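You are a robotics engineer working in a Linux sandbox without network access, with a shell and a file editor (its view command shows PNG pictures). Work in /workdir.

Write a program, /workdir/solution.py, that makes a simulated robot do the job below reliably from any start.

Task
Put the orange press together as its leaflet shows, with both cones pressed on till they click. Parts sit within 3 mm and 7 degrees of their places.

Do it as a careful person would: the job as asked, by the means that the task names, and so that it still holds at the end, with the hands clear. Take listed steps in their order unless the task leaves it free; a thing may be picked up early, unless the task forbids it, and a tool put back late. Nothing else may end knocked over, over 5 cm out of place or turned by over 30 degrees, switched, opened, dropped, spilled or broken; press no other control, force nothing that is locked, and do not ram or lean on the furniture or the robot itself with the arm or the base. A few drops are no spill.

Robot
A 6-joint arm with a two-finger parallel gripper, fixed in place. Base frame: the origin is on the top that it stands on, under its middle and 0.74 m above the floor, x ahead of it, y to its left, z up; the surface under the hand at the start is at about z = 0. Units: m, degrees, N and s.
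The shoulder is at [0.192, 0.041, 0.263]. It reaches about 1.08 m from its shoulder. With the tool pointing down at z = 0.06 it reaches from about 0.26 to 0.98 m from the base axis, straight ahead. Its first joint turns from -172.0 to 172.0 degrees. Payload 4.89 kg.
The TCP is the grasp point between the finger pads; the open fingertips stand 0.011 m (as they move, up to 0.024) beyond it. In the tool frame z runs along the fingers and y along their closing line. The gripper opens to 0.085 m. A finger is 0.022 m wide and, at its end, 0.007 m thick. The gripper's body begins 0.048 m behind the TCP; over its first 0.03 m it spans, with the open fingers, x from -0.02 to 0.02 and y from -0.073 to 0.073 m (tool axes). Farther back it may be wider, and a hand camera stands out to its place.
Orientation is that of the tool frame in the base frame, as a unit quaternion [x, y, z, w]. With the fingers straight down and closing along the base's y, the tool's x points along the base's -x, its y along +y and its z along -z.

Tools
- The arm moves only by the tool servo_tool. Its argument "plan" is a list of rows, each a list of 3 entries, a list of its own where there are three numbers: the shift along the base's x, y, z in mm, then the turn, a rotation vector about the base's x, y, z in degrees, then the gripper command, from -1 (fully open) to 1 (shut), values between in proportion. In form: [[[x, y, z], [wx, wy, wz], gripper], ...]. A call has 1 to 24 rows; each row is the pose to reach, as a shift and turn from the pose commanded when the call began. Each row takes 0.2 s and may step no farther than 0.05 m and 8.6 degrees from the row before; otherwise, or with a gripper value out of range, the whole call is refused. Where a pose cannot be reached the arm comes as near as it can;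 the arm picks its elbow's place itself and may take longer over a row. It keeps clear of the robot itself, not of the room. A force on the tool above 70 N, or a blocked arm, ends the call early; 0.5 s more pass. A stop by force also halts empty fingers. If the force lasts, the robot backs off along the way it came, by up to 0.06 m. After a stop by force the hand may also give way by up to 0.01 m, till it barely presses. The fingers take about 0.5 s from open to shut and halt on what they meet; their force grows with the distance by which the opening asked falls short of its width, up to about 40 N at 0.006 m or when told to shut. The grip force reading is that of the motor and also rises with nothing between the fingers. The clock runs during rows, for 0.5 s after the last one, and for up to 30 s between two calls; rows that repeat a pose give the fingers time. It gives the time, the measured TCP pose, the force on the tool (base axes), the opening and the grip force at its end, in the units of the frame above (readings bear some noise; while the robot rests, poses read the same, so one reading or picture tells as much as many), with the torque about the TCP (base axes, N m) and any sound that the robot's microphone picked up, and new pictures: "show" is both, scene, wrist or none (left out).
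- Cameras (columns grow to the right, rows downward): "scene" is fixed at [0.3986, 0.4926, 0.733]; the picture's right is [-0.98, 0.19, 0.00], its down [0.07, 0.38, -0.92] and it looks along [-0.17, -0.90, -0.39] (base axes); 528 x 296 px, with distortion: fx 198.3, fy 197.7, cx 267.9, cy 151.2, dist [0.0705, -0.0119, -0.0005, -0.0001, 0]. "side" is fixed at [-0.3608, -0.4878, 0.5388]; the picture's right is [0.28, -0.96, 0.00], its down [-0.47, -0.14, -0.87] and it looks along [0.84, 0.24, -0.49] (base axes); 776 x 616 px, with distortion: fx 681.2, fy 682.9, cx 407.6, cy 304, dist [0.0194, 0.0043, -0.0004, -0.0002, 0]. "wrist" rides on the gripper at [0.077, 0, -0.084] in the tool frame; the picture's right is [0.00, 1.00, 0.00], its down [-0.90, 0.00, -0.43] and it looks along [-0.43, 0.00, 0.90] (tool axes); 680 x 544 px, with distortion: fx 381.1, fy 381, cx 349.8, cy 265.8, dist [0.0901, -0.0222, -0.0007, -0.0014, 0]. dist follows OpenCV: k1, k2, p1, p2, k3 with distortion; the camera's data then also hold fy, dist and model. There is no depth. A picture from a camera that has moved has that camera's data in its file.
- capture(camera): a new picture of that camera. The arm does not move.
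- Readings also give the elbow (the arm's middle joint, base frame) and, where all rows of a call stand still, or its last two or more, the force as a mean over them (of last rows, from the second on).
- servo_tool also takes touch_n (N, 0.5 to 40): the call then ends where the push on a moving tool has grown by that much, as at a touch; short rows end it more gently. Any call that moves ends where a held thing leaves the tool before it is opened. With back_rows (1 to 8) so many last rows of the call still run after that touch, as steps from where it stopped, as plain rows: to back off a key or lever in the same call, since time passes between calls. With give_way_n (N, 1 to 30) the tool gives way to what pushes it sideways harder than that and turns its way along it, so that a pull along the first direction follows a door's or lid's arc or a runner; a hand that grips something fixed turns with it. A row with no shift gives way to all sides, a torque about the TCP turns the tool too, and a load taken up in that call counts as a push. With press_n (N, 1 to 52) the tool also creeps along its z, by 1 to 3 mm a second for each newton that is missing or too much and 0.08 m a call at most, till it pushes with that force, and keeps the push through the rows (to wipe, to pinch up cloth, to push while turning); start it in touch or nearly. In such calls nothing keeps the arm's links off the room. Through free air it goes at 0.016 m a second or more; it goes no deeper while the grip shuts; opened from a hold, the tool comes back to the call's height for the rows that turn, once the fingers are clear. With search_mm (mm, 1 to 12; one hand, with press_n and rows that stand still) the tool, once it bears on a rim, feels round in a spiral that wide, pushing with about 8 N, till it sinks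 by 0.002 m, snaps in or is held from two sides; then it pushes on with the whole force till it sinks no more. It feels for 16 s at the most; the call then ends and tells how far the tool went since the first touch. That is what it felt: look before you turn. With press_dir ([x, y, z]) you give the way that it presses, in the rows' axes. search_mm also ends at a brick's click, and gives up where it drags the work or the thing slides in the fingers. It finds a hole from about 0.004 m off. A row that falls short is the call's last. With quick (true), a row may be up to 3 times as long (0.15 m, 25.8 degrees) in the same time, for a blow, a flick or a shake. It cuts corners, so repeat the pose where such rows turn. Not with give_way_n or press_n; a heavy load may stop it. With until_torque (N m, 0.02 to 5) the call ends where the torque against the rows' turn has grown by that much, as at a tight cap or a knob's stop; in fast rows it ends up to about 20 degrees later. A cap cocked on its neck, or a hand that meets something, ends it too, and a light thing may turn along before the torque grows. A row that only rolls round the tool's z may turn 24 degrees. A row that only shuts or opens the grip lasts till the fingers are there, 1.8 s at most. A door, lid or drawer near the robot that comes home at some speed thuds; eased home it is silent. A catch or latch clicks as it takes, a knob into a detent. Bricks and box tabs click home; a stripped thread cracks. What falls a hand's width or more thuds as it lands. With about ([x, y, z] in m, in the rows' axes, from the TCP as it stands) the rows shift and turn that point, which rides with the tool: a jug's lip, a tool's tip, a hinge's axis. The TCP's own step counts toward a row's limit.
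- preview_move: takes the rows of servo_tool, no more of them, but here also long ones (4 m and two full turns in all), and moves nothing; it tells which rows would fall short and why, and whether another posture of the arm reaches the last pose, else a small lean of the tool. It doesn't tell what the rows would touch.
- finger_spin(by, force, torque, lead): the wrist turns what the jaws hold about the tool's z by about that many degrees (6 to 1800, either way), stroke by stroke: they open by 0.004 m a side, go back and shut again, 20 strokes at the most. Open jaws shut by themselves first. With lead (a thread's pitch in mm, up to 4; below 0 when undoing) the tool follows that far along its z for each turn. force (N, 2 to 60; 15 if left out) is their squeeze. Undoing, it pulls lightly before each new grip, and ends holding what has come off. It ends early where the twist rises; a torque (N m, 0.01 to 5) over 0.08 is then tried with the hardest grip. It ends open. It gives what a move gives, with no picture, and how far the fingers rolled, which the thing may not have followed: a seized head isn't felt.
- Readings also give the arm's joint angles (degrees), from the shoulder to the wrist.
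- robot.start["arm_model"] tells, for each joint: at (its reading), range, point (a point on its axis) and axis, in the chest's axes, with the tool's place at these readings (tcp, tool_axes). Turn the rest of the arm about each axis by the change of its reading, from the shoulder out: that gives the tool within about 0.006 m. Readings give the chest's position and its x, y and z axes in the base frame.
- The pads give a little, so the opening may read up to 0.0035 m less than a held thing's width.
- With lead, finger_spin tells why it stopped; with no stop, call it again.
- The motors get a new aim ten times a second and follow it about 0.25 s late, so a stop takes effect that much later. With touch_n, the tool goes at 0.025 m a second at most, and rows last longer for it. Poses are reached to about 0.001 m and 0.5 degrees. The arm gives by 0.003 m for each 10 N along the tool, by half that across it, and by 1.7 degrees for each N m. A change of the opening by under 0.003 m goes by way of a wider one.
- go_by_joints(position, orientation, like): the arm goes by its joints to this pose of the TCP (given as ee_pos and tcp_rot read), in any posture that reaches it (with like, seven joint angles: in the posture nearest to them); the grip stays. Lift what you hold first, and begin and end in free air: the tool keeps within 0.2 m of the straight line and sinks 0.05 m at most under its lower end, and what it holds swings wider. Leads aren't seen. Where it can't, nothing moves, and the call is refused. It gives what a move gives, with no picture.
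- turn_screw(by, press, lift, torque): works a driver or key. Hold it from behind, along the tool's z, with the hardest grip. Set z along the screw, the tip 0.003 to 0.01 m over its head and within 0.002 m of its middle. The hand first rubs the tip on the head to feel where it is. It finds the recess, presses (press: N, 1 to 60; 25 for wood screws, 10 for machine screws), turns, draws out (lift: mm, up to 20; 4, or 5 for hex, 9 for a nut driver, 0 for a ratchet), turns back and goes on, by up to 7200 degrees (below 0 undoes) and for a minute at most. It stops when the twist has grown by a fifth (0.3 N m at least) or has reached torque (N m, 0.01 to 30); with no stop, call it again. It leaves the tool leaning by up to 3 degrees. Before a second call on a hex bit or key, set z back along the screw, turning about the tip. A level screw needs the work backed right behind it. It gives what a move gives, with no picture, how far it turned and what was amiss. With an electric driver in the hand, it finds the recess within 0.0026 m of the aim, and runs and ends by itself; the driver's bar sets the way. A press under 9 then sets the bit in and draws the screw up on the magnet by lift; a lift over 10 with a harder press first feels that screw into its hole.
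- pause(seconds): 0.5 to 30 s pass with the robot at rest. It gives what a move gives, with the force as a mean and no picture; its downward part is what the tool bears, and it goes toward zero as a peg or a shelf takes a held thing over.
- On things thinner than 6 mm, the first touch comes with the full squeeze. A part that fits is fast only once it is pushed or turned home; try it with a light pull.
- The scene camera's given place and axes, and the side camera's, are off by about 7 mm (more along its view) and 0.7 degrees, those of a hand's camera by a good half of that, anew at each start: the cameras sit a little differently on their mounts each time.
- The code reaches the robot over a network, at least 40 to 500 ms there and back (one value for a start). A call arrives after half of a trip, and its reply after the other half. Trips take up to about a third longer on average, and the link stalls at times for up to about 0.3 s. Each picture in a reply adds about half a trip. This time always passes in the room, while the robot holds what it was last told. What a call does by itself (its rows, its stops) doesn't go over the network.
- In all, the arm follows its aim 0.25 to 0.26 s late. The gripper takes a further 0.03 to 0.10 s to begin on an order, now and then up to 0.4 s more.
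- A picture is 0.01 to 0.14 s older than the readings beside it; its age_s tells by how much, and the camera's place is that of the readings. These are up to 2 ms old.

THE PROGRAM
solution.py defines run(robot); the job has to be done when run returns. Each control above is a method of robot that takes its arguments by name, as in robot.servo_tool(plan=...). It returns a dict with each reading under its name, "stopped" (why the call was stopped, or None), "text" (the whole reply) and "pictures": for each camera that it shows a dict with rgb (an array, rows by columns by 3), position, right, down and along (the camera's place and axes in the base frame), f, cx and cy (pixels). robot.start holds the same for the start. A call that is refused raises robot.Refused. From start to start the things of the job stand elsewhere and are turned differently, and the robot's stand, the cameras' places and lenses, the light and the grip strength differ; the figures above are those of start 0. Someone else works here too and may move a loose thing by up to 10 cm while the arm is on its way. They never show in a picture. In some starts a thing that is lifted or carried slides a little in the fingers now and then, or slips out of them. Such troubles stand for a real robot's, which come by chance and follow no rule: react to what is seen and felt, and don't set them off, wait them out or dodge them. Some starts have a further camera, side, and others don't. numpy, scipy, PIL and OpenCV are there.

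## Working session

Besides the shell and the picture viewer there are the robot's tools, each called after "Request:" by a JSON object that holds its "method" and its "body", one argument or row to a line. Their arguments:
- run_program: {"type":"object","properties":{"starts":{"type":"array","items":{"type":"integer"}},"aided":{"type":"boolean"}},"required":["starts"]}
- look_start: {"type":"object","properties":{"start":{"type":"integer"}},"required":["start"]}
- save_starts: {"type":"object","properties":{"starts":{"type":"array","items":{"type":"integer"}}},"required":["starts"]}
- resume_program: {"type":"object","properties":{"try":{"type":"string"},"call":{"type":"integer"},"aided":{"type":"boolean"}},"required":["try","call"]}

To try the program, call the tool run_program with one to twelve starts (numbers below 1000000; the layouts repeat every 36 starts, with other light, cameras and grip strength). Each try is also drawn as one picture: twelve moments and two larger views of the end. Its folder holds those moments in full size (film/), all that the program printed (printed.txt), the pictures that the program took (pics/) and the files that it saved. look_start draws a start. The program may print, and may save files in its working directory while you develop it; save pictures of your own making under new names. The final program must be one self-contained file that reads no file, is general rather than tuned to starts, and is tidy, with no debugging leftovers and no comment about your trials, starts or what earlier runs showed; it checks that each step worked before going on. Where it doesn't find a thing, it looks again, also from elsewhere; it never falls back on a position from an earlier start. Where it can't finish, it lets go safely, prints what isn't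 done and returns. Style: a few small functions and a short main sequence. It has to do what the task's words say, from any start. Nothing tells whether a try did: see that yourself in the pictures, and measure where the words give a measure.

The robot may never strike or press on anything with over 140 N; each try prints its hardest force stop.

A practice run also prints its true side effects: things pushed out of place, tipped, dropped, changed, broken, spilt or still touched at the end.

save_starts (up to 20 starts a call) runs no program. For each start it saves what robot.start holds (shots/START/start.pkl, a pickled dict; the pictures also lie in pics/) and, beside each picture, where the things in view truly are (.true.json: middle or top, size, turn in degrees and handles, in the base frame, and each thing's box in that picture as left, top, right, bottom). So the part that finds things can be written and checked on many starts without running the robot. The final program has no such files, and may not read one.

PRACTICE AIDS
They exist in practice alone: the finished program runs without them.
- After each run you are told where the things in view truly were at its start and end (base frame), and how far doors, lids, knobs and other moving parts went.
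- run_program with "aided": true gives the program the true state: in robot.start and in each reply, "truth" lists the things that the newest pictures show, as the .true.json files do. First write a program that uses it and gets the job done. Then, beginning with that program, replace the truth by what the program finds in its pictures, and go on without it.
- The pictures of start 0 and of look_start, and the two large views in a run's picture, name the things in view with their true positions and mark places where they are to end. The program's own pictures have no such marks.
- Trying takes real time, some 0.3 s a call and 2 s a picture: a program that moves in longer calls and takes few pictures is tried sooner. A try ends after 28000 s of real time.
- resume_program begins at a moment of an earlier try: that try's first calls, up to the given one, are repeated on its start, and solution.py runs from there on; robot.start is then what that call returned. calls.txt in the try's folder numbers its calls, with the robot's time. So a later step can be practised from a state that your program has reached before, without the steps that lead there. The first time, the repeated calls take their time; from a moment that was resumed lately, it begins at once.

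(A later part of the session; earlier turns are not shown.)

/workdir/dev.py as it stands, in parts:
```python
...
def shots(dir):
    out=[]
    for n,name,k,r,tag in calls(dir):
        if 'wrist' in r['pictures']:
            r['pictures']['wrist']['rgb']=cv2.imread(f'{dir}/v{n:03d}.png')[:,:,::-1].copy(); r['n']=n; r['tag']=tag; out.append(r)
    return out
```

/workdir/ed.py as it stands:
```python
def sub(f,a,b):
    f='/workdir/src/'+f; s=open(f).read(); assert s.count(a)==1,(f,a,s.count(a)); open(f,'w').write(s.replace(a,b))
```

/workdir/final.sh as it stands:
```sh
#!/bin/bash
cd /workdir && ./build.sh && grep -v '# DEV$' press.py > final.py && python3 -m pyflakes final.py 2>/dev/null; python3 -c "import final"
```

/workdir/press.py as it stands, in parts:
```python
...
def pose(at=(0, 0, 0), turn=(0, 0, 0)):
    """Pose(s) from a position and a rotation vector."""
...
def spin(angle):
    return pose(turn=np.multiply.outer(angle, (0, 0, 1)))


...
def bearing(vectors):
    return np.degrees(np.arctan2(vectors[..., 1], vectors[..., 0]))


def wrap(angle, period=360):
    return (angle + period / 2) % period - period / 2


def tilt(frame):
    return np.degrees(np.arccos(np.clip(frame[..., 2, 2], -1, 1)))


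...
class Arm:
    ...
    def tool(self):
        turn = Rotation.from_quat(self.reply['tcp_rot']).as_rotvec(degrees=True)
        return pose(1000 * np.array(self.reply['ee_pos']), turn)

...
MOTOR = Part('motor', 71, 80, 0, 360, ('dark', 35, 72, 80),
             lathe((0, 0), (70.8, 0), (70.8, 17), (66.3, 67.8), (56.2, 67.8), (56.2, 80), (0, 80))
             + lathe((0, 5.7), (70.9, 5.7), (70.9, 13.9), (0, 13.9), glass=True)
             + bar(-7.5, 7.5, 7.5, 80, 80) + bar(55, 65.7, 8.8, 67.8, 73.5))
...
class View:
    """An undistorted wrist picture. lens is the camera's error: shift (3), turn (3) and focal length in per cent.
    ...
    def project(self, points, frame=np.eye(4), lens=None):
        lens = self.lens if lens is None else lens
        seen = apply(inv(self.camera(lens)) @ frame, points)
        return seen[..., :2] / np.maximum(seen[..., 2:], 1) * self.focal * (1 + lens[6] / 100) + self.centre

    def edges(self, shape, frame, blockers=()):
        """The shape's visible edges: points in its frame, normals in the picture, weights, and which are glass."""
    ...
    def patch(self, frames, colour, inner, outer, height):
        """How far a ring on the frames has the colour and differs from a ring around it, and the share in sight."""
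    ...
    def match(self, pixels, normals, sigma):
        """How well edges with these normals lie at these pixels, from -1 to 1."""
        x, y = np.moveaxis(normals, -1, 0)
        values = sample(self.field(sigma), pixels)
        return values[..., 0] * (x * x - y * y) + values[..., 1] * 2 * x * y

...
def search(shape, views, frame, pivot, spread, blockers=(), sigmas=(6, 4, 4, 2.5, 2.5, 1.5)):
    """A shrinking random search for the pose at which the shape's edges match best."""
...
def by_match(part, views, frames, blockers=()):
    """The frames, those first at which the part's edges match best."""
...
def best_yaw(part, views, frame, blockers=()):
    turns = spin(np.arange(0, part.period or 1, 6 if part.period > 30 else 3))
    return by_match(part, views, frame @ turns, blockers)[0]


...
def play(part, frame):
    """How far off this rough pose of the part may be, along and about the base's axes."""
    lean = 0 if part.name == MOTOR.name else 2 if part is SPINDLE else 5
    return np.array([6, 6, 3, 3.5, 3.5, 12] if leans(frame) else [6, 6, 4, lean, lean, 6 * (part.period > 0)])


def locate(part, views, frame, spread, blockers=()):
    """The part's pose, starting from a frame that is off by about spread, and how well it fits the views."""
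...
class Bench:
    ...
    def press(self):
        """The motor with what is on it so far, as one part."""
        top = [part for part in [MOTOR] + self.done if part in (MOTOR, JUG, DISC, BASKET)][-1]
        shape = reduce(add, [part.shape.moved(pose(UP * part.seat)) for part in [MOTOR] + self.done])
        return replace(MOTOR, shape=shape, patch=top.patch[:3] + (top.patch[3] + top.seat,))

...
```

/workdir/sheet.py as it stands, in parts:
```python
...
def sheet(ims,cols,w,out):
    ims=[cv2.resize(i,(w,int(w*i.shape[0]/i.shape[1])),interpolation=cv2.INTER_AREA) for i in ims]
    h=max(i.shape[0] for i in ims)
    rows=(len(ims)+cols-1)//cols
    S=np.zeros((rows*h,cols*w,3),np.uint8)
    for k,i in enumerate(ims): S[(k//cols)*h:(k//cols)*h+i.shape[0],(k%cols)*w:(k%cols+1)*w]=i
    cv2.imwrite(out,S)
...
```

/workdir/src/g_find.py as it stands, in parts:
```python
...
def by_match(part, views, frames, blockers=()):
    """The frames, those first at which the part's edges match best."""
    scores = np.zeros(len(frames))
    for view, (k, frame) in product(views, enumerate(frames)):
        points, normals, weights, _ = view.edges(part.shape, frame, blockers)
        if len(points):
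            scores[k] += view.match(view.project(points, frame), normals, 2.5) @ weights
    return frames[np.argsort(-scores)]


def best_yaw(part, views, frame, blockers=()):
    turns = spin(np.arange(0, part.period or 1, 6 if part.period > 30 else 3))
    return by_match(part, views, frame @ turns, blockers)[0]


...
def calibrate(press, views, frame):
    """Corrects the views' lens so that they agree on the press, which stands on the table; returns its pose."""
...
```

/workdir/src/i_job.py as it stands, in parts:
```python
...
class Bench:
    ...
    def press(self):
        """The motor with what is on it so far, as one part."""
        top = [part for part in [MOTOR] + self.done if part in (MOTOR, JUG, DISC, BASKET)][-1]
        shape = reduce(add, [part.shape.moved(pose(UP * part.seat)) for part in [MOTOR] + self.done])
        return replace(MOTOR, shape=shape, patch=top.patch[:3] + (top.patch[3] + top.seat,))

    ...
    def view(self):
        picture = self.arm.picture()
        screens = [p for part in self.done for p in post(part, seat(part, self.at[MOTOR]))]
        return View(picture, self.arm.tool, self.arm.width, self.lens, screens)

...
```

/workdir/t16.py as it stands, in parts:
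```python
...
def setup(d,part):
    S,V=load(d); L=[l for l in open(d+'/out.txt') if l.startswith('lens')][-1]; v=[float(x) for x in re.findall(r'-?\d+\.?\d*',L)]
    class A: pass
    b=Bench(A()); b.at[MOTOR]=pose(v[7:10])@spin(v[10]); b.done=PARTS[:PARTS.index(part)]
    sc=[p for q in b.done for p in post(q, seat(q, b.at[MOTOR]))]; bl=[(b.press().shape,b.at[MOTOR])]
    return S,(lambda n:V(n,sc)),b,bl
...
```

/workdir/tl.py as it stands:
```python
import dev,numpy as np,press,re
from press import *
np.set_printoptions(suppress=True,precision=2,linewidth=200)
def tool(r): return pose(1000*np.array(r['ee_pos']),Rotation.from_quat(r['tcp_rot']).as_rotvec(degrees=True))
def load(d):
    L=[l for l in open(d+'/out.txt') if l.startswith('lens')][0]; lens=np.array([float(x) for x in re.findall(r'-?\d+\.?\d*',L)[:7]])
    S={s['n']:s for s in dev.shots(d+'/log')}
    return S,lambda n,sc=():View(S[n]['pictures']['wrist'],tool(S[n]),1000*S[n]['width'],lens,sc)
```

```bash
cd /workdir && sed -n 1,45p runs/045_start228/out.txt | cut -c1-170; echo ......; sed -n '/== large/,/== cover/p' runs/045_start229/out.txt | cut -c1-170
```

```text
   spot motor [ 520. -335.    4.] [ 534.9 -337.7  -10.3] 0.0 0.59
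lens [ 5.38  1.9  -9.56 -0.63  0.04  0.08 -0.03] [ 530.1 -334.5    0. ] 179.9 [0.65 0.56 0.66 0.61]
   spot basket [ 345. -429.    4.] [ 346.5 -425.7    7.9] 0.1 0.57
   spot pulp disc [ 930. -374.    4.] [ 927.5 -370.7    8.9] 0.6 0.47
   spot small cone [ 145. -509.    4.] [ 143.7 -507.2    7.3] 11.1 0.57
   spot cover [ 195. -279.    4.] [ 198.4 -281.9    9.2] 0.2 0.44
   spot sweeper [ 735. -399.    4.] [ 728.6 -395.3    9. ] 0.3 0.53
   spot spindle [ 380. -274.    4.] [ 378.7 -277.     9.8] 0.8 0.45
   spot jug [ 755. -169.    4.] [ 753.1 -173.5    6.8] 5.8 0.38
   spot jug [1215. -439.    4.] [1200.2 -438.4   11.5] 17.8 0.33
   spot jug [ 530. -774.    4.] [ 533.7 -768.8    5.6] 2.8 0.13
   spot large cone [ 570. -149.    4.] [ 570.6 -150.8    1.2] 1.5 0.62
== jug 63.2
  measured [ 754.1 -173.2    6.2] 5.8 3.1 [0.48 0.46]
   grasp 47 345.0 0.0 1.0 cost 3.5
  hover 0.42
  refit [0.1 0.  0.1] 5.7
  at grasp [-0.   0.1  1.4] None
  width 26.8
  aside [0. 0. 0.]
   in hand [-0.5  0.4 -0.1] [0.1 0.2 0.5] 0.46 0 [0.46 0.49 0.49 0.5 ]
  press seen 0.69 0.68 [ 0.  -0.3]
  lowered [ 0.2  0.  10.1] True  26.8
  wriggled [-0.4 -4.5  6.4] None  26.8
  lowered [ 0.  -4.6  7.8] True  26.3
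   in hand [ 2.3 -0.2 -2.1] [ 0.5  1.4 -4.2] 0.48 1 [0.17 0.48 0.48 0.48]
  press seen 0.62 0.68 [ 0.2 -0.5]
  lowered [-0.5 -0.2 10.7] True  26.3
  wriggled [ 4.8 -0.7  7. ] None  27.0
  lowered [ 4.4 -1.2  7.4] True  26.4
   in hand [ 0.7  0.2 -1. ] [-0.  -3.7  0.7] 0.47 2 [0.22 0.45 0.47 0.46]
  press seen 0.19 0.31 [5.6 1.6]
Trying again: the press has moved.
   spot motor [ 530. -334.    0.] [ 532.3 -336.6   -0.2] 0.0 0.61
lens [ 5.11  1.89 -9.49 -0.65  0.15 -0.   -0.04] [ 532.2 -336.6    0. ] 177.6 [0.65 0.57 0.64 0.61]
  measured [ 755.1 -174.     6.5] 5.8 120.8 [0.52 0.51]
   grasp 47 225.0 0.0 1.0 cost 3.5
  hover 0.52
  refit [-0.  -0.   0.1] 5.8
  at grasp [ 0.4  0.3 -1.6] None
  width 26.5
  aside [0. 0. 0.]
   in hand [ 0.4 -0.6 -0.3] [0.2 0.  0. ] 0.46 0 [0.46 0.46 0.46 0.46]
  lowered [-0.1 -0.8  0.6] True  26.5
  measured [ 532.  -337.2   68.2] 0.1 177.6 [0.51 0.5 ]
......
== large cone 499.6
  measured [ 974.8 -247.7    6.8] 7.2 0.2 [0.08 0.1 ]
   spot large cone [1012. -302.    4.] [1015.2 -304.4   -0.2] 1.6 0.66
  measured [1014.9 -304.1   -0.1] 1.5 -0.0 [0.67 0.6 ]
   grasp 2.5 345.0 25.0 1.0 cost 16.6
  hover 0.54
  refit [-0.3  0.1  0.6] 1.0
  at grasp [-0.3 -1.2  0.4] None
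  width 58.2
  aside [0. 0. 0.]
Trying again: the fingers are empty.
  measured [ 945.3 -337.6  248.1] 9.8 -5.3 [0.05 0.06]
   spot large cone [1039. -144.   32.] [1053.  -136.6   17.9] 17.5 0.36
   spot large cone [1029. -139.   46.] [1042.7 -139.2   43.9] 19.9 0.32
   spot large cone [1052. -131.   37.] [1055.8 -129.9   30.8] 111.5 0.35
   spot large cone [1054. -132.   37.] [1055.7 -129.9   30.9] 111.6 0.35
   spot large cone [1054. -166.   37.] [1064.9 -156.7   32.8] 104.9 0.37
   spot large cone [1052. -167.   37.] [1064.5 -156.9   33.7] 105.3 0.37
   spot large cone [1004. -139.   88.] [1013.1 -137.2   79.8] 15.6 0.18
   spot large cone [1044. -149.   18.] [1058.1 -138.9    8.4] 10.5 0.38
   spot large cone [ 994. -144.  102.] [1008.1 -136.9   88.5] 12.0 0.2
  measured [1048.9 -138.5    9.9] 12.1 -0.2 [0.19 0.26]
  measured [1063.4 -156.8   33.8] 104.9 108.3 [0.29 0.26]
   grasp 2.5 330.0 -90.0 1.0 cost 19.2
   grasp -4 330.0 -90.0 1.0 cost 35.0
  hover 0.13
Trying again: the large cone has moved.
  measured [1067.9 -154.7   27. ] 102.3 100.5 [0.31 0.32]
   grasp 2.5 330.0 -85.0 1.0 cost 39.3
   grasp -4 330.0 -85.0 1.0 cost 55.3
  hover 0.19
  refit [-0.   0.3  0.4] 102.4
  at grasp [ 0.3 -1.  -0.3] None
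  width 15.2
Trying again: the large cone was not gripped well.
  measured [1077.6 -140.3   22. ] 99.2 112.2 [0.17 0.25]
   spot large cone [1050. -127.   37.] [1050.1 -126.4   36.2] 126.3 0.77
  measured [1049.8 -126.3   35.8] 126.0 -22.1 [0.69 0.6 ]
   grasp 2.5 225.0 105.0 0.0 cost 3161.4
   grasp -4 30.0 -145.0 1.0 cost 53.8
  hover 0.58
  refit [-0.1 -0.   0.1] 126.0
  at grasp [ 1.1 -1.3 -1.4] None
  width 57.8
  aside [0. 0. 0.]
  stand at [ 765. -176.   41.] lean 25 askew 115
  stood [ 771.5 -177.5   36.4] stopped in row 4: the force on the tool changed by as much as was asked; the commanded pose now lies on the row's line, as far along as the
  measured [ 765.7 -175.3   35.8] 124.1 -148.6 [0.63 0.55]
   grasp 2.5 30.0 -105.0 1.0 cost 31.5
   grasp -4 30.0 -125.0 1.0 cost 16.2
  hover 0.63
  refit [-0.  -0.  -0.1] 124.2
  at grasp [ 0.1  0.4 -0.6] None
  width 56.300000000000004
  aside [0. 0. 0.]
  stand at [ 683. -257.   39.] lean 60 askew 20
  stood [ 670.9 -260.1   18.5] stopped in row 5: the force on the tool changed by as much as was asked; the commanded pose now lies on the row's line, as far along as the
  measured [ 661.9 -262.     8.7] 1.2 0.0 [0.71 0.67]
   grasp 2.5 330.0 -5.0 1.0 cost 2.3
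  hover 0.7
  refit [ 0.1 -0.1 -0. ] 1.4
  at grasp [ 0.2  0.1 -1.1] None
  width 57.8
  aside [0. 0. 0.]
   in hand [ 0.1  0.2 -0.2] [-0.4  0.7 -0.1] 0.51 0 [0.51 0.39 0.43 0.45]
  press seen 0.38 0.4 [-0.5 -0.3]
  lowered [ 0.6 -0.8  0.5] True snap 57.7
  measured [ 529.1 -334.   154.1] 0.3 -0.2 [0.52 0.49]
  check [0.8 0.1 0.1] 0.3 -0.2
== cover 853.6
```

```bash
cd /workdir && cat t16.py sheet.py crop.py; cat > t24.py <<'EOF'
from tl import *
import sys,sheet
d='runs/045_start228'
S,V=load(d)
print([(n,s.get('tag')) for n,s in S.items()][:26])
EOF
OMP_NUM_THREADS=1 python3 t24.py
```

```text
"""t16.py run part x y z: leaning search in the four logged views nearest to the point (last tag)."""
from tl import *
import sys,time
N={'motor':MOTOR,'jug':JUG,'spindle':SPINDLE,'disc':DISC,'basket':BASKET,'sweeper':SWEEPER,'small':SMALL,'large':LARGE,'cover':COVER}
def setup(d,part):
    S,V=load(d); L=[l for l in open(d+'/out.txt') if l.startswith('lens')][-1]; v=[float(x) for x in re.findall(r'-?\d+\.?\d*',L)]
    class A: pass
    b=Bench(A()); b.at[MOTOR]=pose(v[7:10])@spin(v[10]); b.done=PARTS[:PARTS.index(part)]
    sc=[p for q in b.done for p in post(q, seat(q, b.at[MOTOR]))]; bl=[(b.press().shape,b.at[MOTOR])]
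    return S,(lambda n:V(n,sc)),b,bl
if __name__=='__main__':
    d='runs/'+sys.argv[1]; part=N[sys.argv[2]]; p=np.array([float(x) for x in sys.argv[3].split(',')])
    S,V,b,bl=setup(d,part); ns=[n for n in S if S[n]['tag']==part.name]; print(ns, b.at[MOTOR][:3,3])
    for n in ns: v=V(n); print(n,v.project(p[None])[0].round(),norm(v.camera()[:3,3]-p).round(),end='; ')
import cv2,numpy as np,pickle,sys
def sheet(ims,cols,w,out):
    ims=[cv2.resize(i,(w,int(w*i.shape[0]/i.shape[1])),interpolation=cv2.INTER_AREA) for i in ims]
    h=max(i.shape[0] for i in ims)
    rows=(len(ims)+cols-1)//cols
    S=np.zeros((rows*h,cols*w,3),np.uint8)
    for k,i in enumerate(ims): S[(k//cols)*h:(k//cols)*h+i.shape[0],(k%cols)*w:(k%cols+1)*w]=i
    cv2.imwrite(out,S)
if __name__=='__main__':
    for c,ss,cols,w,o in [('side',[2,6,9,14,20,23,27,29,35],3,600,'s_side.png'),('wrist',[2,6,9,14,20,23,27,29,35],3,560,'s_wrist.png')]:
        ims=[]
        for s in ss:
            i=cv2.imread(f'shots/{s}/pics/000_{c}.png'); cv2.putText(i,str(s),(10,30),0,1,(0,0,255),2); ims.append(i)
        sheet(ims,cols,w,o)
"""crop.py run x y z [half]: the logged view that shows this point best, after the last drop."""
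from tl import *
import sys,sheet
def crop(d,p,half=130,after=0):
    S,V=load(d); best=None; last=S[max(S)]['tag']
    for n in S:
        if S[n]['tag']!=last or n<after: continue
        v=V(n); px=v.project(np.array([p]))[0]; dist=norm(v.camera()[:3,3]-p); r=half*381/dist
        sc=dist+3*norm(px-(340,250))+(0 if n>max(S)-70 else 500)
        if best is None or sc<best[0]: best=(sc,n,px,r)
    _,n,px,r=best; im=S[n]['pictures']['wrist']['rgb'][:,:,::-1].copy()
    im=cv2.resize(cv2.getRectSubPix(im,(int(2*r),int(2*r)),tuple(map(float,px))),(380,380)); cv2.putText(im,d[-3:]+':'+str(n),(8,28),0,0.9,(0,0,255),2); return im
if __name__=='__main__':
    a=sys.argv[1:]; sheet.sheet([crop('runs/'+a[i],np.array([float(x) for x in a[i+1].split(',')])) for i in range(0,len(a),2)],5,300,'a.png')
[(0, ''), (2, ''), (4, ''), (6, ''), (8, ''), (10, ''), (12, ''), (14, ''), (16, ''), (18, ''), (20, ''), (22, ''), (24, ''), (27, ''), (30, ''), (33, ''), (36, ''), (39, 'jug'), (42, 'jug'), (45, 'jug'), (55, 'jug'), (63, 'jug'), (72, 'jug'), (82, 'jug'), (85, 'jug'), (88, 'jug')]
```

```bash
cd /workdir && cat > t24.py <<'EOF'
from t16 import *
import sys,sheet
d='runs/045_start228'
S,V,b,bl=setup(d,JUG)
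ims=[]
f0=pose((754.1,-173.2,6.2))
views=[V(39),V(42),V(45)]
f,q=locate(JUG,views[:2],f0@spin(130),play(JUG,f0),bl); print(f[:3,3],tilt(f),bearing(f[:3,0]),q)
for v in views:
    sc=[]
    for a in range(0,360,12):
        g=f@spin(a); p,n,w,_=v.edges(JUG.shape,g,bl); sc.append(v.match(v.project(p,g),n,2.5)@w)
    print(np.round(sc))
for n in (39,42,45):
    im=S[n]['pictures']['wrist']['rgb'][:,:,::-1].copy(); v=V(n)
    for q in v.project(v.edges(JUG.shape,f,bl)[0],f)[::3]: cv2.circle(im,tuple(q.round().astype(int)),1,(0,0,255),-1)
    ims.append(im)
sheet.sheet(ims,3,600,'a.png')
EOF
OMP_NUM_THREADS=1 python3 t24.py
```

```text
[ 754.1  -173.16    6.23] 5.800277480247816 130.31909567932232 0.5250282538447804
[297. 267. 258. 262. 279. 268. 262. 263. 262. 265. 263. 264. 263. 266. 263. 264. 261. 266. 264. 292. 283. 269. 268. 265. 263. 265. 264. 265. 258. 271.]
[321. 281. 268. 266. 259. 270. 262. 258. 250. 253. 259. 265. 267. 268. 263. 265. 266. 275. 286. 273. 273. 267. 259. 260. 261. 266. 269. 268. 265. 273.]
[254. 240. 236. 239. 239. 248. 249. 236. 229. 228. 227. 226. 228. 233. 236. 237. 237. 244. 252. 242. 239. 244. 246. 245. 241. 240. 242. 244. 247. 248.]
```

View /workdir/a.png

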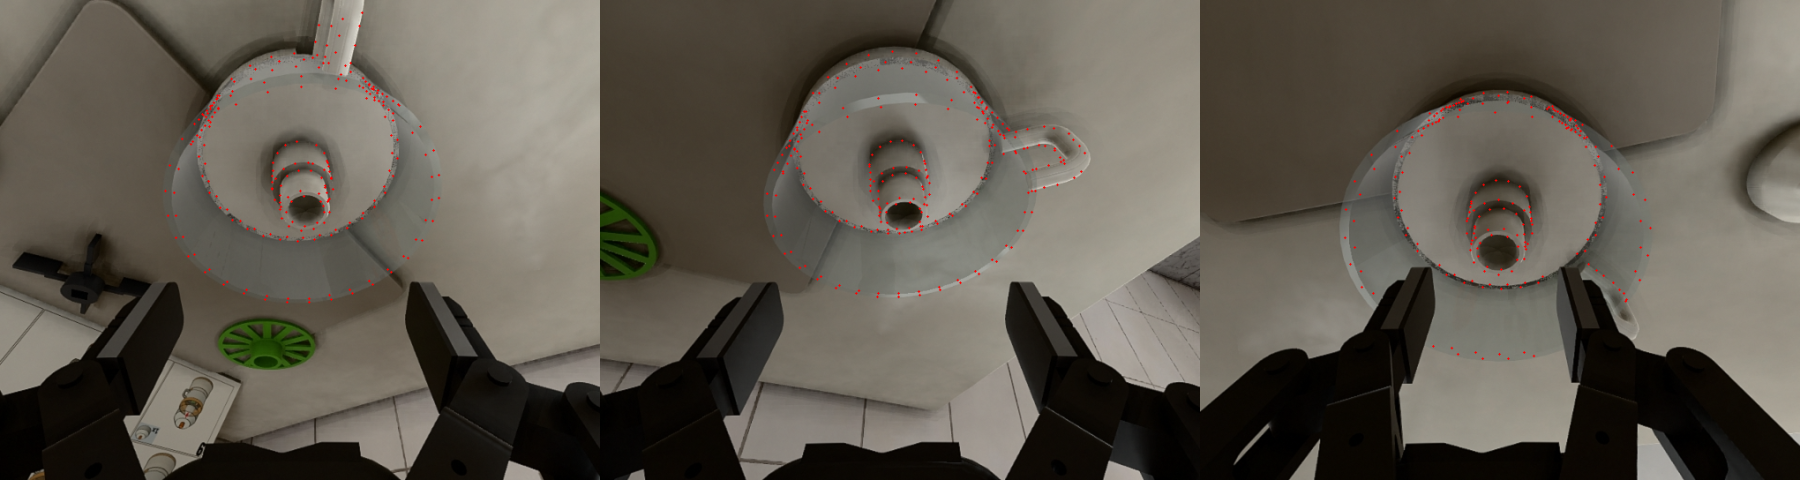

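```bash
cd /workdir && cat > t24.py <<'EOF'
from t16 import *
import sys,sheet
d='runs/045_start228'
S,V,b,bl=setup(d,JUG)
f0=pose((754.1,-173.2,6.2))
views=[V(39),V(42),V(45)]
f,q=locate(JUG,views[:2],f0@spin(130),play(JUG,f0),bl); print(f[:3,3],tilt(f),bearing(f[:3,0]),q)
def sc(a,s):
    t=0
    for v in views[:2]:
        g=f@spin(a); p,n,w,_=v.edges(JUG.shape,g,bl); t+=v.match(v.project(p,g),n,s)@w
    return t
for s in (2.5,4):
    print(np.round([sc(a,s) for a in range(-8,9)])); print(np.round([sc(a,s) for a in range(-135,-118)]))
t=time.time(); best_yaw(JUG,views[:2],f,bl); print(time.time()-t)
EOF
OMP_NUM_THREADS=1 python3 t24.py
```

```text
[ 754.1  -173.16    6.23] 5.800277480247816 130.31909567932232 0.5250282538447804
[550. 552. 555. 560. 562. 562. 571. 596. 617. 586. 566. 572. 571. 565. 561. 563. 566.]
[560. 561. 564. 565. 567. 570. 572. 570. 570. 564. 558. 560. 563. 562. 563. 556. 547.]
[631. 636. 641. 646. 653. 657. 668. 688. 696. 682. 669. 665. 658. 653. 651. 651. 648.]
[637. 641. 647. 650. 652. 652. 652. 649. 648. 646. 642. 644. 645. 645. 644. 636. 628.]
0.7340426445007324
```

```bash
cd /workdir && cat > t25.py <<'EOF'
from t16 import *
import glob,press,os
step=float(sys.argv[1])
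def by(part, views, frame, blockers=()):
    return by_match(part, views, frame @ spin(np.arange(0, part.period or 1, step)), blockers)[0]
press.best_yaw=by
rng=np.random.default_rng(1); bad=0;N_=0
for d in sorted(glob.glob('runs/03[3-9]*')+glob.glob('runs/04*')):
    if not os.path.exists(d+'/out.txt') or not os.path.exists(d+'/log'): continue
    t=open(d+'/out.txt').read(); m=re.search(r'== jug.*?\n== spindle',t,re.S)
    if not m: continue
    s=m.group(0)
    if 'Trying' in s or s.count('measured')!=2: continue
    v=[float(x) for x in re.findall(r'-?\d+\.?\d*',s.split('measured')[1].split('\n')[0])]
    S,V,b,bl=setup(d,JUG); ns=[n for n in S if S[n]['tag']=='jug'][:2]; views=[V(n) for n in ns]
    f0=pose(np.array(v[:3])+rng.normal(0,1.5,3))@spin(rng.uniform(0,360))
    f,q=locate(JUG,views,f0,play(JUG,f0),bl); e=wrap(bearing(f[:3,0])-v[4]); N_+=1
    sc=[]
    for a in np.arange(0,360,2):
        g=f@spin(a); sc.append(sum((lambda p,n,w,_:vv.match(vv.project(p,g),n,2.5)@w)(*vv.edges(JUG.shape,g,bl)) for vv in views))
    sc=np.array(sc); med=np.median(sc)
    print(d[5:],round(e,1),round(q,2),round(sc[0]-med),round(sc[8:-8].max()-med),'BAD'*int(abs(e)>3),flush=True); bad+=abs(e)>3
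print(bad,N_)
EOF
export OMP_NUM_THREADS=1; (timeout 570 python3 t25.py 6 > o1.txt &  timeout 570 python3 t25.py 1.5 > o2.txt; wait); paste o1.txt o2.txt | column -t
```

```text
bash: column: command not found
```

```bash
cd /workdir && paste o1.txt o2.txt
```

```text
033_start153 0.0 0.55 114 15 	033_start153 0.0 0.55 114 15 
033_start159 -0.0 0.52 91 33 	033_start159 -0.0 0.52 91 33 
033_start161 -0.0 0.52 96 25 	033_start161 -0.0 0.52 96 25 
033_start164 -0.0 0.51 90 32 	033_start164 -0.0 0.51 90 32 
033_start169 0.0 0.52 90 35 	033_start169 0.0 0.52 90 35 
035_start165 -0.0 0.54 100 23 	035_start165 -0.0 0.54 100 23 
035_start166 -0.0 0.58 110 19 	035_start166 -0.0 0.58 110 19 
035_start168 -0.0 0.51 94 18 	035_start168 -0.0 0.51 94 18 
035_start170 0.0 0.54 106 15 	035_start170 0.0 0.54 106 15 
035_start172 -0.0 0.51 86 38 	035_start172 -0.0 0.51 86 38 
035_start174 -7.6 0.47 61 39 BAD	035_start174 0.0 0.54 117 20 
037_start185 -0.0 0.49 80 34 	037_start185 -0.0 0.49 80 34 
038_start188 0.0 0.53 82 23 	038_start188 0.0 0.53 82 23 
039_start192 -141.3 0.49 38 58 BAD	039_start192 -0.0 0.53 75 37 
039_start193 -0.0 0.48 74 38 	039_start193 -0.0 0.48 74 38 
039_start195 -0.0 0.53 93 25 	039_start195 -0.0 0.53 93 25 
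039_start196 -0.0 0.5 95 24 	039_start196 -0.0 0.5 95 24 
039_start197 -0.0 0.53 90 29 	039_start197 -0.0 0.53 90 29 
040_start198 -0.0 0.55 93 25 	040_start198 -0.0 0.55 93 25 
040_start199 -0.0 0.52 117 14 	040_start199 -0.0 0.52 117 14 
040_start200 0.0 0.5 92 33 	040_start200 0.0 0.5 92 33 
040_start201 -8.3 0.52 50 35 BAD	040_start201 0.0 0.58 99 26 
040_start203 -7.0 0.48 47 31 BAD	040_start203 0.0 0.54 111 29 
041_start172 7.6 0.48 49 35 BAD	041_start172 0.0 0.52 87 36 
041_start174 -7.9 0.46 60 41 BAD	041_start174 0.0 0.53 117 19 
041_start202 -0.0 0.56 113 22 	041_start202 -0.0 0.56 113 22 
041_start205 -0.0 0.56 103 37 	041_start205 -0.0 0.56 103 37 
041_start206 0.1 0.49 106 26 	041_start206 0.1 0.49 106 26 
044_start219 0.0 0.53 89 21 	044_start219 0.0 0.53 89 21 
044_start220 -0.0 0.46 79 22 	044_start220 -0.0 0.46 79 22 
044_start221 -0.0 0.48 93 30 	044_start221 -0.0 0.48 93 30 
044_start222 0.0 0.57 112 34 	044_start222 0.0 0.57 112 34 
044_start223 -0.0 0.47 89 37 	044_start223 -0.0 0.47 89 37 
044_start224 -0.0 0.5 93 29 	044_start224 -0.0 0.5 93 29 
045_start226 -0.0 0.52 101 26 	045_start226 -0.0 0.52 101 26 
045_start227 0.0 0.46 116 25 	045_start227 0.0 0.46 116 25 
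045_start229 8.2 0.47 40 31 BAD	045_start229 0.0 0.51 85 31 
7 37	0 37
```

```bash
cd /workdir && cat > e.py <<'EOF'
from ed import sub
sub('g_find.py', '''    turns = spin(np.arange(0, part.period or 1, 6 if part.period > 30 else 3))
    return by_match(part, views, frame @ turns, blockers)[0]
''', '''    return by_match(part, views, frame @ spin(np.arange(0, part.period or 1, 1.5)), blockers)[0]
''')
EOF
python3 e.py && ./final.sh; cat > t26.py <<'EOF'
from t16 import *
import glob,press,os,io,contextlib
rng=np.random.default_rng(1)
ds=[d for d in sorted(glob.glob('runs/039*')+glob.glob('runs/04*')) if os.path.exists(d+'/log')]
for d in ds[int(sys.argv[1])::2]:
    L=[l for l in open(d+'/out.txt') if l.startswith('lens')][0]; v=[float(x) for x in re.findall(r'-?\d+\.?\d*',L)]
    S={s['n']:s for s in dev.shots(d+'/log')}; ns=[n for n in S if S[n]['tag']==''][-4:]
    lens=np.zeros(7); views=[View(S[n]['pictures']['wrist'],tool(S[n]),1000*S[n]['width'],lens,()) for n in ns]
    rough=pose(np.array(v[7:10])+rng.normal(0,4,3))@spin(rng.uniform(0,360)); t=time.time()
    with contextlib.redirect_stdout(io.StringIO()):
        f,q=locate(MOTOR,views[-1:],rough,play(MOTOR,rough)); f=calibrate(MOTOR,views,f)
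    dt=time.time()-t; sc=[]
    for a in np.arange(0,360,3):
        g=f@spin(a); sc.append(sum((lambda p,n,w,_:vv.match(vv.project(p,g),n,2.5)@w)(*vv.edges(MOTOR.shape,g)) for vv in views))
    sc=np.array(sc); med=np.median(sc)
    print(d[5:],(f[:3,3]-v[7:10]).round(1),round(wrap(bearing(f[:3,0])-v[10]),1),(lens-v[:7]).round(1)[:3],round(sc[0]-med),round(sc[5:-5].max()-med),round(dt),flush=True)
EOF
export OMP_NUM_THREADS=1; (timeout 570 python3 t26.py 0 > o1.txt &  timeout 570 python3 t26.py 1 > o2.txt; wait); cat o1.txt o2.txt
```

```text
039_start192 [-0.  0.  0.] -0.0 [-0. -0.  0.] 81 48 19
039_start194 [-0.  0.  0.] 0.0 [ 0. -0.  0.] 75 47 18
039_start196 [-0.  0.  0.] 0.1 [-0. -0. -0.] 83 47 18
040_start198 [ 0. -0.  0.] -0.0 [-0. -0. -0.] 77 41 14
040_start200 [-0. -0.  0.] -0.0 [0. 0. 0.] 86 55 13
040_start202 [-0.  0.  0.] -0.0 [0. 0. 0.] 78 43 20
041_start172 [0. 0. 0.] -0.0 [ 0.  0. -0.] 85 47 17
041_start202 [-0. -0.  0.] 0.0 [ 0. -0.  0.] 77 42 17
041_start205 [-0.  0.  0.] 0.0 [0. 0. 0.] 87 56 16
044_start219 [-0.  0.  0.] 0.0 [ 0. -0. -0.] 75 43 17
044_start221 [-0. -0.  0.] 0.0 [-0. -0. -0.] 77 46 20
044_start223 [-0.  0.  0.] 0.0 [-0. -0.  0.] 54 47 18
045_start225 [ 0. -0.  0.] -0.0 [ 0.  0. -0.] 77 40 17
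045_start227 [0. 0. 0.] 0.0 [-0.  0.  0.] 67 41 17
045_start229 [0. 0. 0.] 0.0 [-0. -0.  0.] 80 42 11
039_start193 [0. 0. 0.] 0.0 [0. 0. 0.] 81 45 17
039_start195 [0. 0. 0.] 0.0 [-0. -0. -0.] 87 45 18
039_start197 [0. 0. 0.] -0.0 [ 0.  0. -0.] 84 48 17
040_start199 [0. 0. 0.] -0.0 [ 0. -0. -0.] 82 44 15
040_start201 [0. 0. 0.] 0.0 [-0.  0. -0.] 77 46 13
040_start203 [0. 0. 0.] -0.0 [ 0. -0. -0.] 83 50 19
041_start174 [-0. -0.  0.] -0.0 [-0. -0.  0.] 86 56 17
041_start204 [-0.  0.  0.] 0.0 [0. 0. 0.] 79 45 17
041_start206 [ 0. -0.  0.] 0.0 [0. 0. 0.] 76 45 18
044_start220 [0. 0. 0.] 0.0 [-0.  0.  0.] 53 36 18
044_start222 [ 0. -0.  0.] -0.0 [-0.  0. -0.] 63 37 18
044_start224 [ 0. -0.  0.] 0.0 [-0.  0.  0.] 78 41 18
045_start226 [ 0. -0.  0.] -0.0 [0. 0. 0.] 80 44 17
045_start228 [0. 0. 0.] 0.0 [0. 0. 0.] 91 47 16
045_start230 [0. 0. 0.] 0.0 [-0. -0. -0.] 87 46 14
```

```bash
cd /workdir && cat > t27.py <<'EOF'
from t16 import *
import sheet
ims=[]
for d in ('runs/044_start223','runs/044_start220'):
    S,V,b,bl=setup(d,JUG); ns=[n for n in S if S[n]['tag']==''][-4:]; f=b.at[MOTOR]
    for n in ns:
        v=V(n); im=S[n]['pictures']['wrist']['rgb'][:,:,::-1].copy()
        print([round((lambda p,nn,w,_:v.match(v.project(p,f@spin(a)),nn,2.5)@w)(*v.edges(MOTOR.shape,f@spin(a)))) for a in (0,90,180,270)],
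              [v.patch(f@spin(a)@pose((61,0,0)),'orange',3,0,73.5)[0].round(2) for a in (0,90,180,270)])
        ims.append(im)
sheet.sheet(ims,4,450,'a.png')
EOF
OMP_NUM_THREADS=1 python3 t27.py
```

```text
[223, 217, 219, 211] [np.float32(1.0), np.float32(0.0), np.float32(0.0), np.float32(0.0)]
[207, 210, 205, 210] [np.float32(0.62), np.float32(0.0), np.float32(0.0), np.float32(0.0)]
[194, 188, 191, 188] [np.float32(0.62), np.float32(0.0), np.float32(0.0), np.float32(0.0)]
[218, 215, 219, 214] [np.float32(0.62), np.float32(0.0), np.float32(0.0), np.float32(0.0)]
[227, 222, 220, 217] [np.float32(1.0), np.float32(0.0), np.float32(0.0), np.float32(0.0)]
[207, 205, 206, 207] [np.float32(0.62), np.float32(0.0), np.float32(0.0), np.float32(0.0)]
[189, 184, 183, 186] [np.float32(0.62), np.float32(0.0), np.float32(0.0), np.float32(0.0)]
[217, 210, 212, 210] [np.float32(0.25), np.float32(0.0), np.float32(0.0), np.float32(0.0)]
```

View /workdir/a.png

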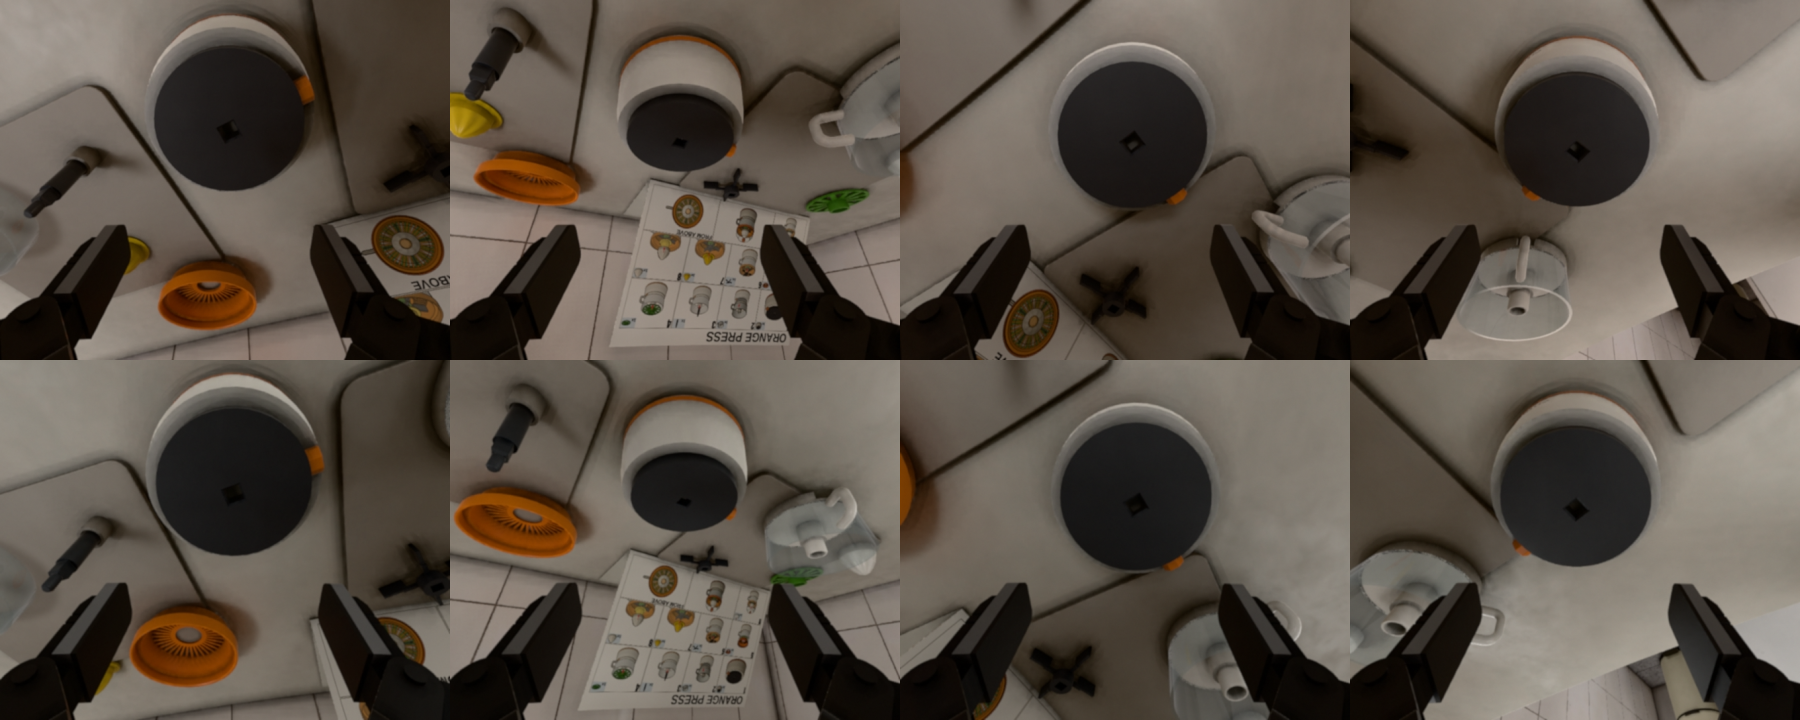

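```bash
cd /workdir && cat > e.py <<'EOF'
from ed import sub
sub('g_find.py', '''    """The frames, those first at which the part's edges match best."""
    scores = np.zeros(len(frames))
''', '''    """The frames, those first at which the part's edges (and the motor's orange tab) match best."""
    scores = np.zeros(len(frames))
    if part is MOTOR:
        scores += 20 * sum(view.patch(frames @ pose((61, 0, 0)), 'orange', 3, 0, 73.5)[0] for view in views)
''')
sub('i_job.py', '''        """The motor with what is on it so far, as one part."""
''', '''        """The motor with what is on it so far, as one part."""
        if not self.done:
            return MOTOR
''')
EOF
python3 e.py && ./final.sh; sed -i 's/for a in np.arange(0,360,3):/for a in np.arange(0,360,3):/; s/sc=np.array(sc); med/sc=np.array(sc)+20*sum(vv.patch(f@spin(np.arange(0,360,3))@pose((61,0,0)),"orange",3,0,73.5)[0] for vv in views); med/' t26.py
export OMP_NUM_THREADS=1; (timeout 570 python3 t26.py 0 > o1.txt &  timeout 570 python3 t26.py 1 > o2.txt; wait); cat o1.txt o2.txt
```

```text
039_start192 [-0.  0.  0.] -0.0 [-0. -0.  0.] 154 48 11
039_start194 [-0.  0.  0.] 0.0 [ 0. -0.  0.] 152 47 11
039_start196 [-0.  0.  0.] 0.1 [-0. -0. -0.] 155 47 12
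040_start198 [ 0. -0.  0.] -0.0 [-0. -0. -0.] 150 41 11
040_start200 [-0. -0.  0.] -0.0 [0. 0. 0.] 158 55 14
040_start202 [-0.  0.  0.] -0.0 [0. 0. 0.] 150 43 12
041_start172 [0. 0. 0.] -0.0 [ 0.  0. -0.] 160 47 14
041_start202 [-0. -0.  0.] 0.0 [ 0. -0.  0.] 150 42 11
041_start205 [-0.  0.  0.] 0.0 [0. 0. 0.] 159 56 12
044_start219 [-0.  0.  0.] 0.0 [ 0. -0. -0.] 153 43 15
044_start221 [-0. -0.  0.] 0.0 [ 0. -0.  0.] 150 46 12
044_start223 [-0.  0.  0.] 0.0 [-0. -0.  0.] 112 48 14
045_start225 [ 0. -0.  0.] -0.0 [ 0.  0. -0.] 150 40 12
045_start227 [0. 0. 0.] 0.1 [0. 0. 0.] 140 41 13
045_start229 [0. 0. 0.] 0.0 [-0. -0.  0.] 158 42 15
039_start193 [0. 0. 0.] 0.0 [0. 0. 0.] 153 45 11
039_start195 [0. 0. 0.] 0.0 [-0. -0. -0.] 165 45 11
039_start197 [0. 0. 0.] -0.0 [0. 0. 0.] 162 48 12
040_start199 [0. 0. 0.] -0.0 [ 0. -0. -0.] 154 44 11
040_start201 [0. 0. 0.] 0.0 [-0.  0. -0.] 130 46 13
040_start203 [0. 0. 0.] -0.0 [ 0. -0. -0.] 156 50 12
041_start174 [-0. -0.  0.] -0.0 [ 0. -0. -0.] 161 56 15
041_start204 [-0.  0.  0.] 0.0 [0. 0. 0.] 152 45 12
041_start206 [ 0. -0.  0.] 0.0 [0. 0. 0.] 148 45 12
044_start220 [0. 0. 0.] -0.0 [-0.  0. -0.] 103 37 12
044_start222 [ 0. -0.  0.] -0.0 [ 0. -0. -0.] 118 37 12
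044_start224 [ 0. -0.  0.] 0.0 [-0.  0.  0.] 150 41 13
045_start226 [ 0. -0.  0.] -0.0 [0. 0. 0.] 153 44 11
045_start228 [0. 0. 0.] 0.0 [0. 0. 0.] 164 47 12
045_start230 [0. 0. 0.] 0.0 [-0. -0. -0.] 162 46 15
```

Request:
{"method": "run_program", "body": {
  "starts": [231,232,233,234,235,236]
}}

```text
start 231: the program ran to its end; ended at 622 s after 313 calls; force stops 0; side effects: none; picture: runs/046_start231/film.png
truly, at the start (base frame, m): press motor middle [0.532, -0.325, 0.04], turned 175.0 degrees; juice jug middle [0.662, -0.14, 0.042], turned -174.0 degrees; drive spindle middle [0.376, -0.267, 0.056], turned 178.0 degrees; pulp disc middle [0.88, -0.386, 0.019], turned -179.0 degrees; strainer basket middle [0.357, -0.52, 0.025], turned 4.0 degrees; pulp sweeper middle [0.715, -0.394, 0.021], turned -159.0 degrees; dust cover middle [0.195, -0.277, 0.053], turned 178.0 degrees; small cone middle [0.31, -0.263, 0.029], turned -93.0 degrees; large cone middle [0.942, -0.168, 0.031], turned 70.0 degrees
truly, at the end (base frame, m): press motor middle [0.532, -0.325, 0.04], turned 175.0 degrees; juice jug middle [0.514, -0.324, 0.104], turned 175.0 degrees; drive spindle middle [0.532, -0.326, 0.116], turned 175.0 degrees; pulp disc middle [0.532, -0.325, 0.123], turned 175.0 degrees; strainer basket middle [0.533, -0.325, 0.136], turned 57.0 degrees; pulp sweeper middle [0.532, -0.326, 0.137], turned 175.0 degrees; dust cover middle [0.533, -0.326, 0.188], turned -158.0 degrees; small cone middle [0.532, -0.326, 0.171], turned -98.0 degrees; large cone middle [0.532, -0.326, 0.179], turned 10.0 degrees; parts board middle [0.273, -0.349, 0.016], turned 178.0 degrees

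start 232: the program ran to its end; ended at 557 s after 291 calls; force stops 0; side effects: none; picture: runs/046_start232/film.png
truly, at the start (base frame, m): press motor middle [0.53, -0.334, 0.04], turned 180.0 degrees; juice jug middle [0.685, -0.133, 0.041], turned -5.0 degrees; drive spindle middle [0.364, -0.244, 0.056], turned -175.0 degrees; pulp disc middle [0.934, -0.302, 0.019], turned -45.0 degrees; strainer basket middle [0.365, -0.433, 0.027], turned -180.0 degrees; pulp sweeper middle [0.716, -0.399, 0.021], turned -157.0 degrees; dust cover middle [0.185, -0.274, 0.053], turned -175.0 degrees; small cone middle [0.121, -0.467, 0.029], turned 82.0 degrees; large cone middle [0.933, -0.158, 0.031], turned 44.0 degrees; parts board middle [0.271, -0.337, 0.016], turned -175.0 degrees
truly, at the end (base frame, m): press motor middle [0.53, -0.334, 0.04], turned -180.0 degrees; juice jug middle [0.512, -0.334, 0.104], turned -180.0 degrees; drive spindle middle [0.53, -0.334, 0.116], turned 179.0 degrees; pulp disc middle [0.53, -0.334, 0.123], turned -60.0 degrees; strainer basket middle [0.53, -0.334, 0.136], turned -150.0 degrees; pulp sweeper middle [0.531, -0.334, 0.137], turned 179.0 degrees; dust cover middle [0.53, -0.334, 0.188], turned -145.0 degrees; small cone middle [0.53, -0.334, 0.171], turned 142.0 degrees; large cone middle [0.53, -0.334, 0.179], turned -16.0 degrees; parts board middle [0.271, -0.337, 0.016], turned -175.0 degrees

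start 233: the program ran to its end; ended at 553 s after 290 calls; force stops 0; side effects: none; picture: runs/046_start233/film.png
truly, at the start (base frame, m): press motor middle [0.529, -0.334, 0.04], turned 176.0 degrees; juice jug middle [0.743, -0.158, 0.043], turned 15.0 degrees; drive spindle middle [0.372, -0.232, 0.056], turned 176.0 degrees; pulp disc middle [0.87, -0.393, 0.019], turned 180.0 degrees; strainer basket middle [0.286, -0.476, 0.025], turned -91.0 degrees; pulp sweeper middle [0.705, -0.397, 0.021], turned -160.0 degrees; dust cover middle [0.273, -0.203, 0.053], turned -92.0 degrees; small cone middle [0.141, -0.324, 0.029], turned -137.0 degrees; large cone middle [0.949, -0.193, 0.032], turned 3.0 degrees; parts board middle [0.781, -0.312, 0.004], turned 180.0 degrees
truly, at the end (base frame, m): press motor middle [0.529, -0.334, 0.04], turned 176.0 degrees; juice jug middle [0.511, -0.333, 0.104], turned 176.0 degrees; drive spindle middle [0.528, -0.334, 0.116], turned 176.0 degrees; pulp disc middle [0.529, -0.334, 0.123], turned 176.0 degrees; strainer basket middle [0.53, -0.334, 0.136], turned -35.0 degrees; pulp sweeper middle [0.529, -0.334, 0.137], turned 176.0 degrees; dust cover middle [0.529, -0.334, 0.188], turned -96.0 degrees; small cone middle [0.528, -0.334, 0.171], turned -111.0 degrees; large cone middle [0.528, -0.334, 0.179], turned -31.0 degrees; parts board middle [0.266, -0.309, 0.016], turned 176.0 degrees

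start 234: the program ran to its end; ended at 639 s after 293 calls; force stops 0; side effects: none; picture: runs/046_start234/film.png
truly, at the start (base frame, m): press motor middle [0.53, -0.284, 0.04], turned 180.0 degrees; juice jug middle [0.733, -0.13, 0.043], turned 8.0 degrees; drive spindle middle [0.361, -0.22, 0.056], turned -177.0 degrees; pulp disc middle [0.874, -0.362, 0.019], turned -179.0 degrees; strainer basket middle [0.354, -0.44, 0.027], turned -8.0 degrees; pulp sweeper middle [0.695, -0.339, 0.021], turned 142.0 degrees; dust cover middle [0.26, -0.215, 0.053], turned 179.0 degrees; small cone middle [0.147, -0.403, 0.029], turned -141.0 degrees; large cone middle [1.022, -0.236, 0.026], turned 116.0 degrees; parts board middle [0.265, -0.31, 0.016], turned -177.0 degrees
truly, at the end (base frame, m): press motor middle [0.53, -0.284, 0.04], turned 180.0 degrees; juice jug middle [0.511, -0.284, 0.104], turned -180.0 degrees; drive spindle middle [0.53, -0.284, 0.116], turned 179.0 degrees; pulp disc middle [0.53, -0.283, 0.123], turned -179.0 degrees; strainer basket middle [0.53, -0.284, 0.136], turned 22.0 degrees; pulp sweeper middle [0.53, -0.284, 0.137], turned 180.0 degrees; dust cover middle [0.53, -0.284, 0.188], turned 179.0 degrees; small cone middle [0.53, -0.284, 0.171], turned -82.0 degrees; large cone middle [0.53, -0.284, 0.179], turned 86.0 degrees; parts board middle [0.265, -0.31, 0.016], turned -177.0 degrees

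start 235: the program ran to its end; ended at 642 s after 341 calls; force stops 0; side effects: none; picture: runs/046_start235/film.png
truly, at the start (base frame, m): press motor middle [0.53, -0.334, 0.04], turned 180.0 degrees; juice jug middle [0.728, -0.266, 0.044], turned 178.0 degrees; drive spindle middle [0.375, -0.249, 0.056], turned -180.0 degrees; pulp disc middle [0.921, -0.385, 0.019], turned 90.0 degrees; strainer basket middle [0.145, -0.482, 0.027], turned 149.0 degrees; pulp sweeper middle [0.707, -0.421, 0.021], turned -162.0 degrees; dust cover middle [0.195, -0.264, 0.053], turned 180.0 degrees; small cone middle [0.433, -0.136, 0.021], turned 32.0 degrees; large cone middle [0.884, -0.17, 0.03], turned -136.0 degrees; parts board middle [0.275, -0.334, 0.016], turned 180.0 degrees
truly, at the end (base frame, m): press motor middle [0.53, -0.334, 0.04], turned -180.0 degrees; juice jug middle [0.511, -0.334, 0.104], turned -180.0 degrees; drive spindle middle [0.53, -0.334, 0.116], turned -180.0 degrees; pulp disc middle [0.53, -0.334, 0.123], turned 90.0 degrees; strainer basket middle [0.53, -0.334, 0.136], turned -152.0 degrees; pulp sweeper middle [0.53, -0.334, 0.137], turned 180.0 degrees; dust cover middle [0.531, -0.333, 0.188], turned -150.0 degrees; small cone middle [0.53, -0.334, 0.171], turned 2.0 degrees; large cone middle [0.53, -0.334, 0.179], turned -107.0 degrees; parts board middle [0.275, -0.334, 0.016], turned 180.0 degrees

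start 236: the program ran to its end; ended at 588 s after 293 calls; force stops 0; side effects: none; picture: runs/046_start236/film.png
truly, at the start (base frame, m): press motor middle [0.428, -0.351, 0.04], turned 178.0 degrees; juice jug middle [0.569, -0.155, 0.042], turned -172.0 degrees; drive spindle middle [0.27, -0.267, 0.056], turned -178.0 degrees; pulp disc middle [0.841, -0.355, 0.019], turned -3.0 degrees; strainer basket middle [0.228, -0.461, 0.027], turned 1.0 degrees; pulp sweeper middle [0.658, -0.341, 0.021], turned 8.0 degrees; dust cover middle [0.091, -0.289, 0.053], turned -178.0 degrees; small cone middle [0.071, -0.405, 0.029], turned -86.0 degrees; large cone middle [0.846, -0.237, 0.034], turned 158.0 degrees; parts board middle [0.173, -0.356, 0.016], turned -178.0 degrees
truly, at the end (base frame, m): press motor middle [0.428, -0.351, 0.04], turned 178.0 degrees; juice jug middle [0.41, -0.351, 0.104], turned 178.0 degrees; drive spindle middle [0.428, -0.351, 0.116], turned -92.0 degrees; pulp disc middle [0.428, -0.352, 0.123], turned -32.0 degrees; strainer basket middle [0.428, -0.351, 0.136], turned 29.0 degrees; pulp sweeper middle [0.428, -0.351, 0.137], turned -2.0 degrees; dust cover middle [0.428, -0.351, 0.188], turned -150.0 degrees; small cone middle [0.428, -0.351, 0.171], turned -87.0 degrees; large cone middle [0.428, -0.351, 0.179], turned 127.0 degrees; parts board middle [0.173, -0.356, 0.016], turned -178.0 degrees
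```

```bash
cd /workdir; python3 sm.py runs/046_* | cut -c1-400
```

```text
046_start231 real 887 cpu 123 worst 0.9/1.0 ['pulp :slid3/0q0.5', 'large:the fingers are empty.', 'cover:slid6/0q0.39'] lowq ['large0.03']
046_start232 real 804 cpu 105 worst 1.3/2.3 [] lowq []
046_start233 real 790 cpu 104 worst 1.4/2.9 [] lowq []
046_start234 real 871 cpu 106 worst 1.5/0.6 [] lowq []
046_start235 real 890 cpu 129 worst 1.1/0.6 ['jug 6:the fingers are empty.', 'baske:the fingers are empty.'] lowq ['jug 60.08', 'baske0.01']
046_start236 real 829 cpu 110 worst 1.1/0.8 [] lowq []
```

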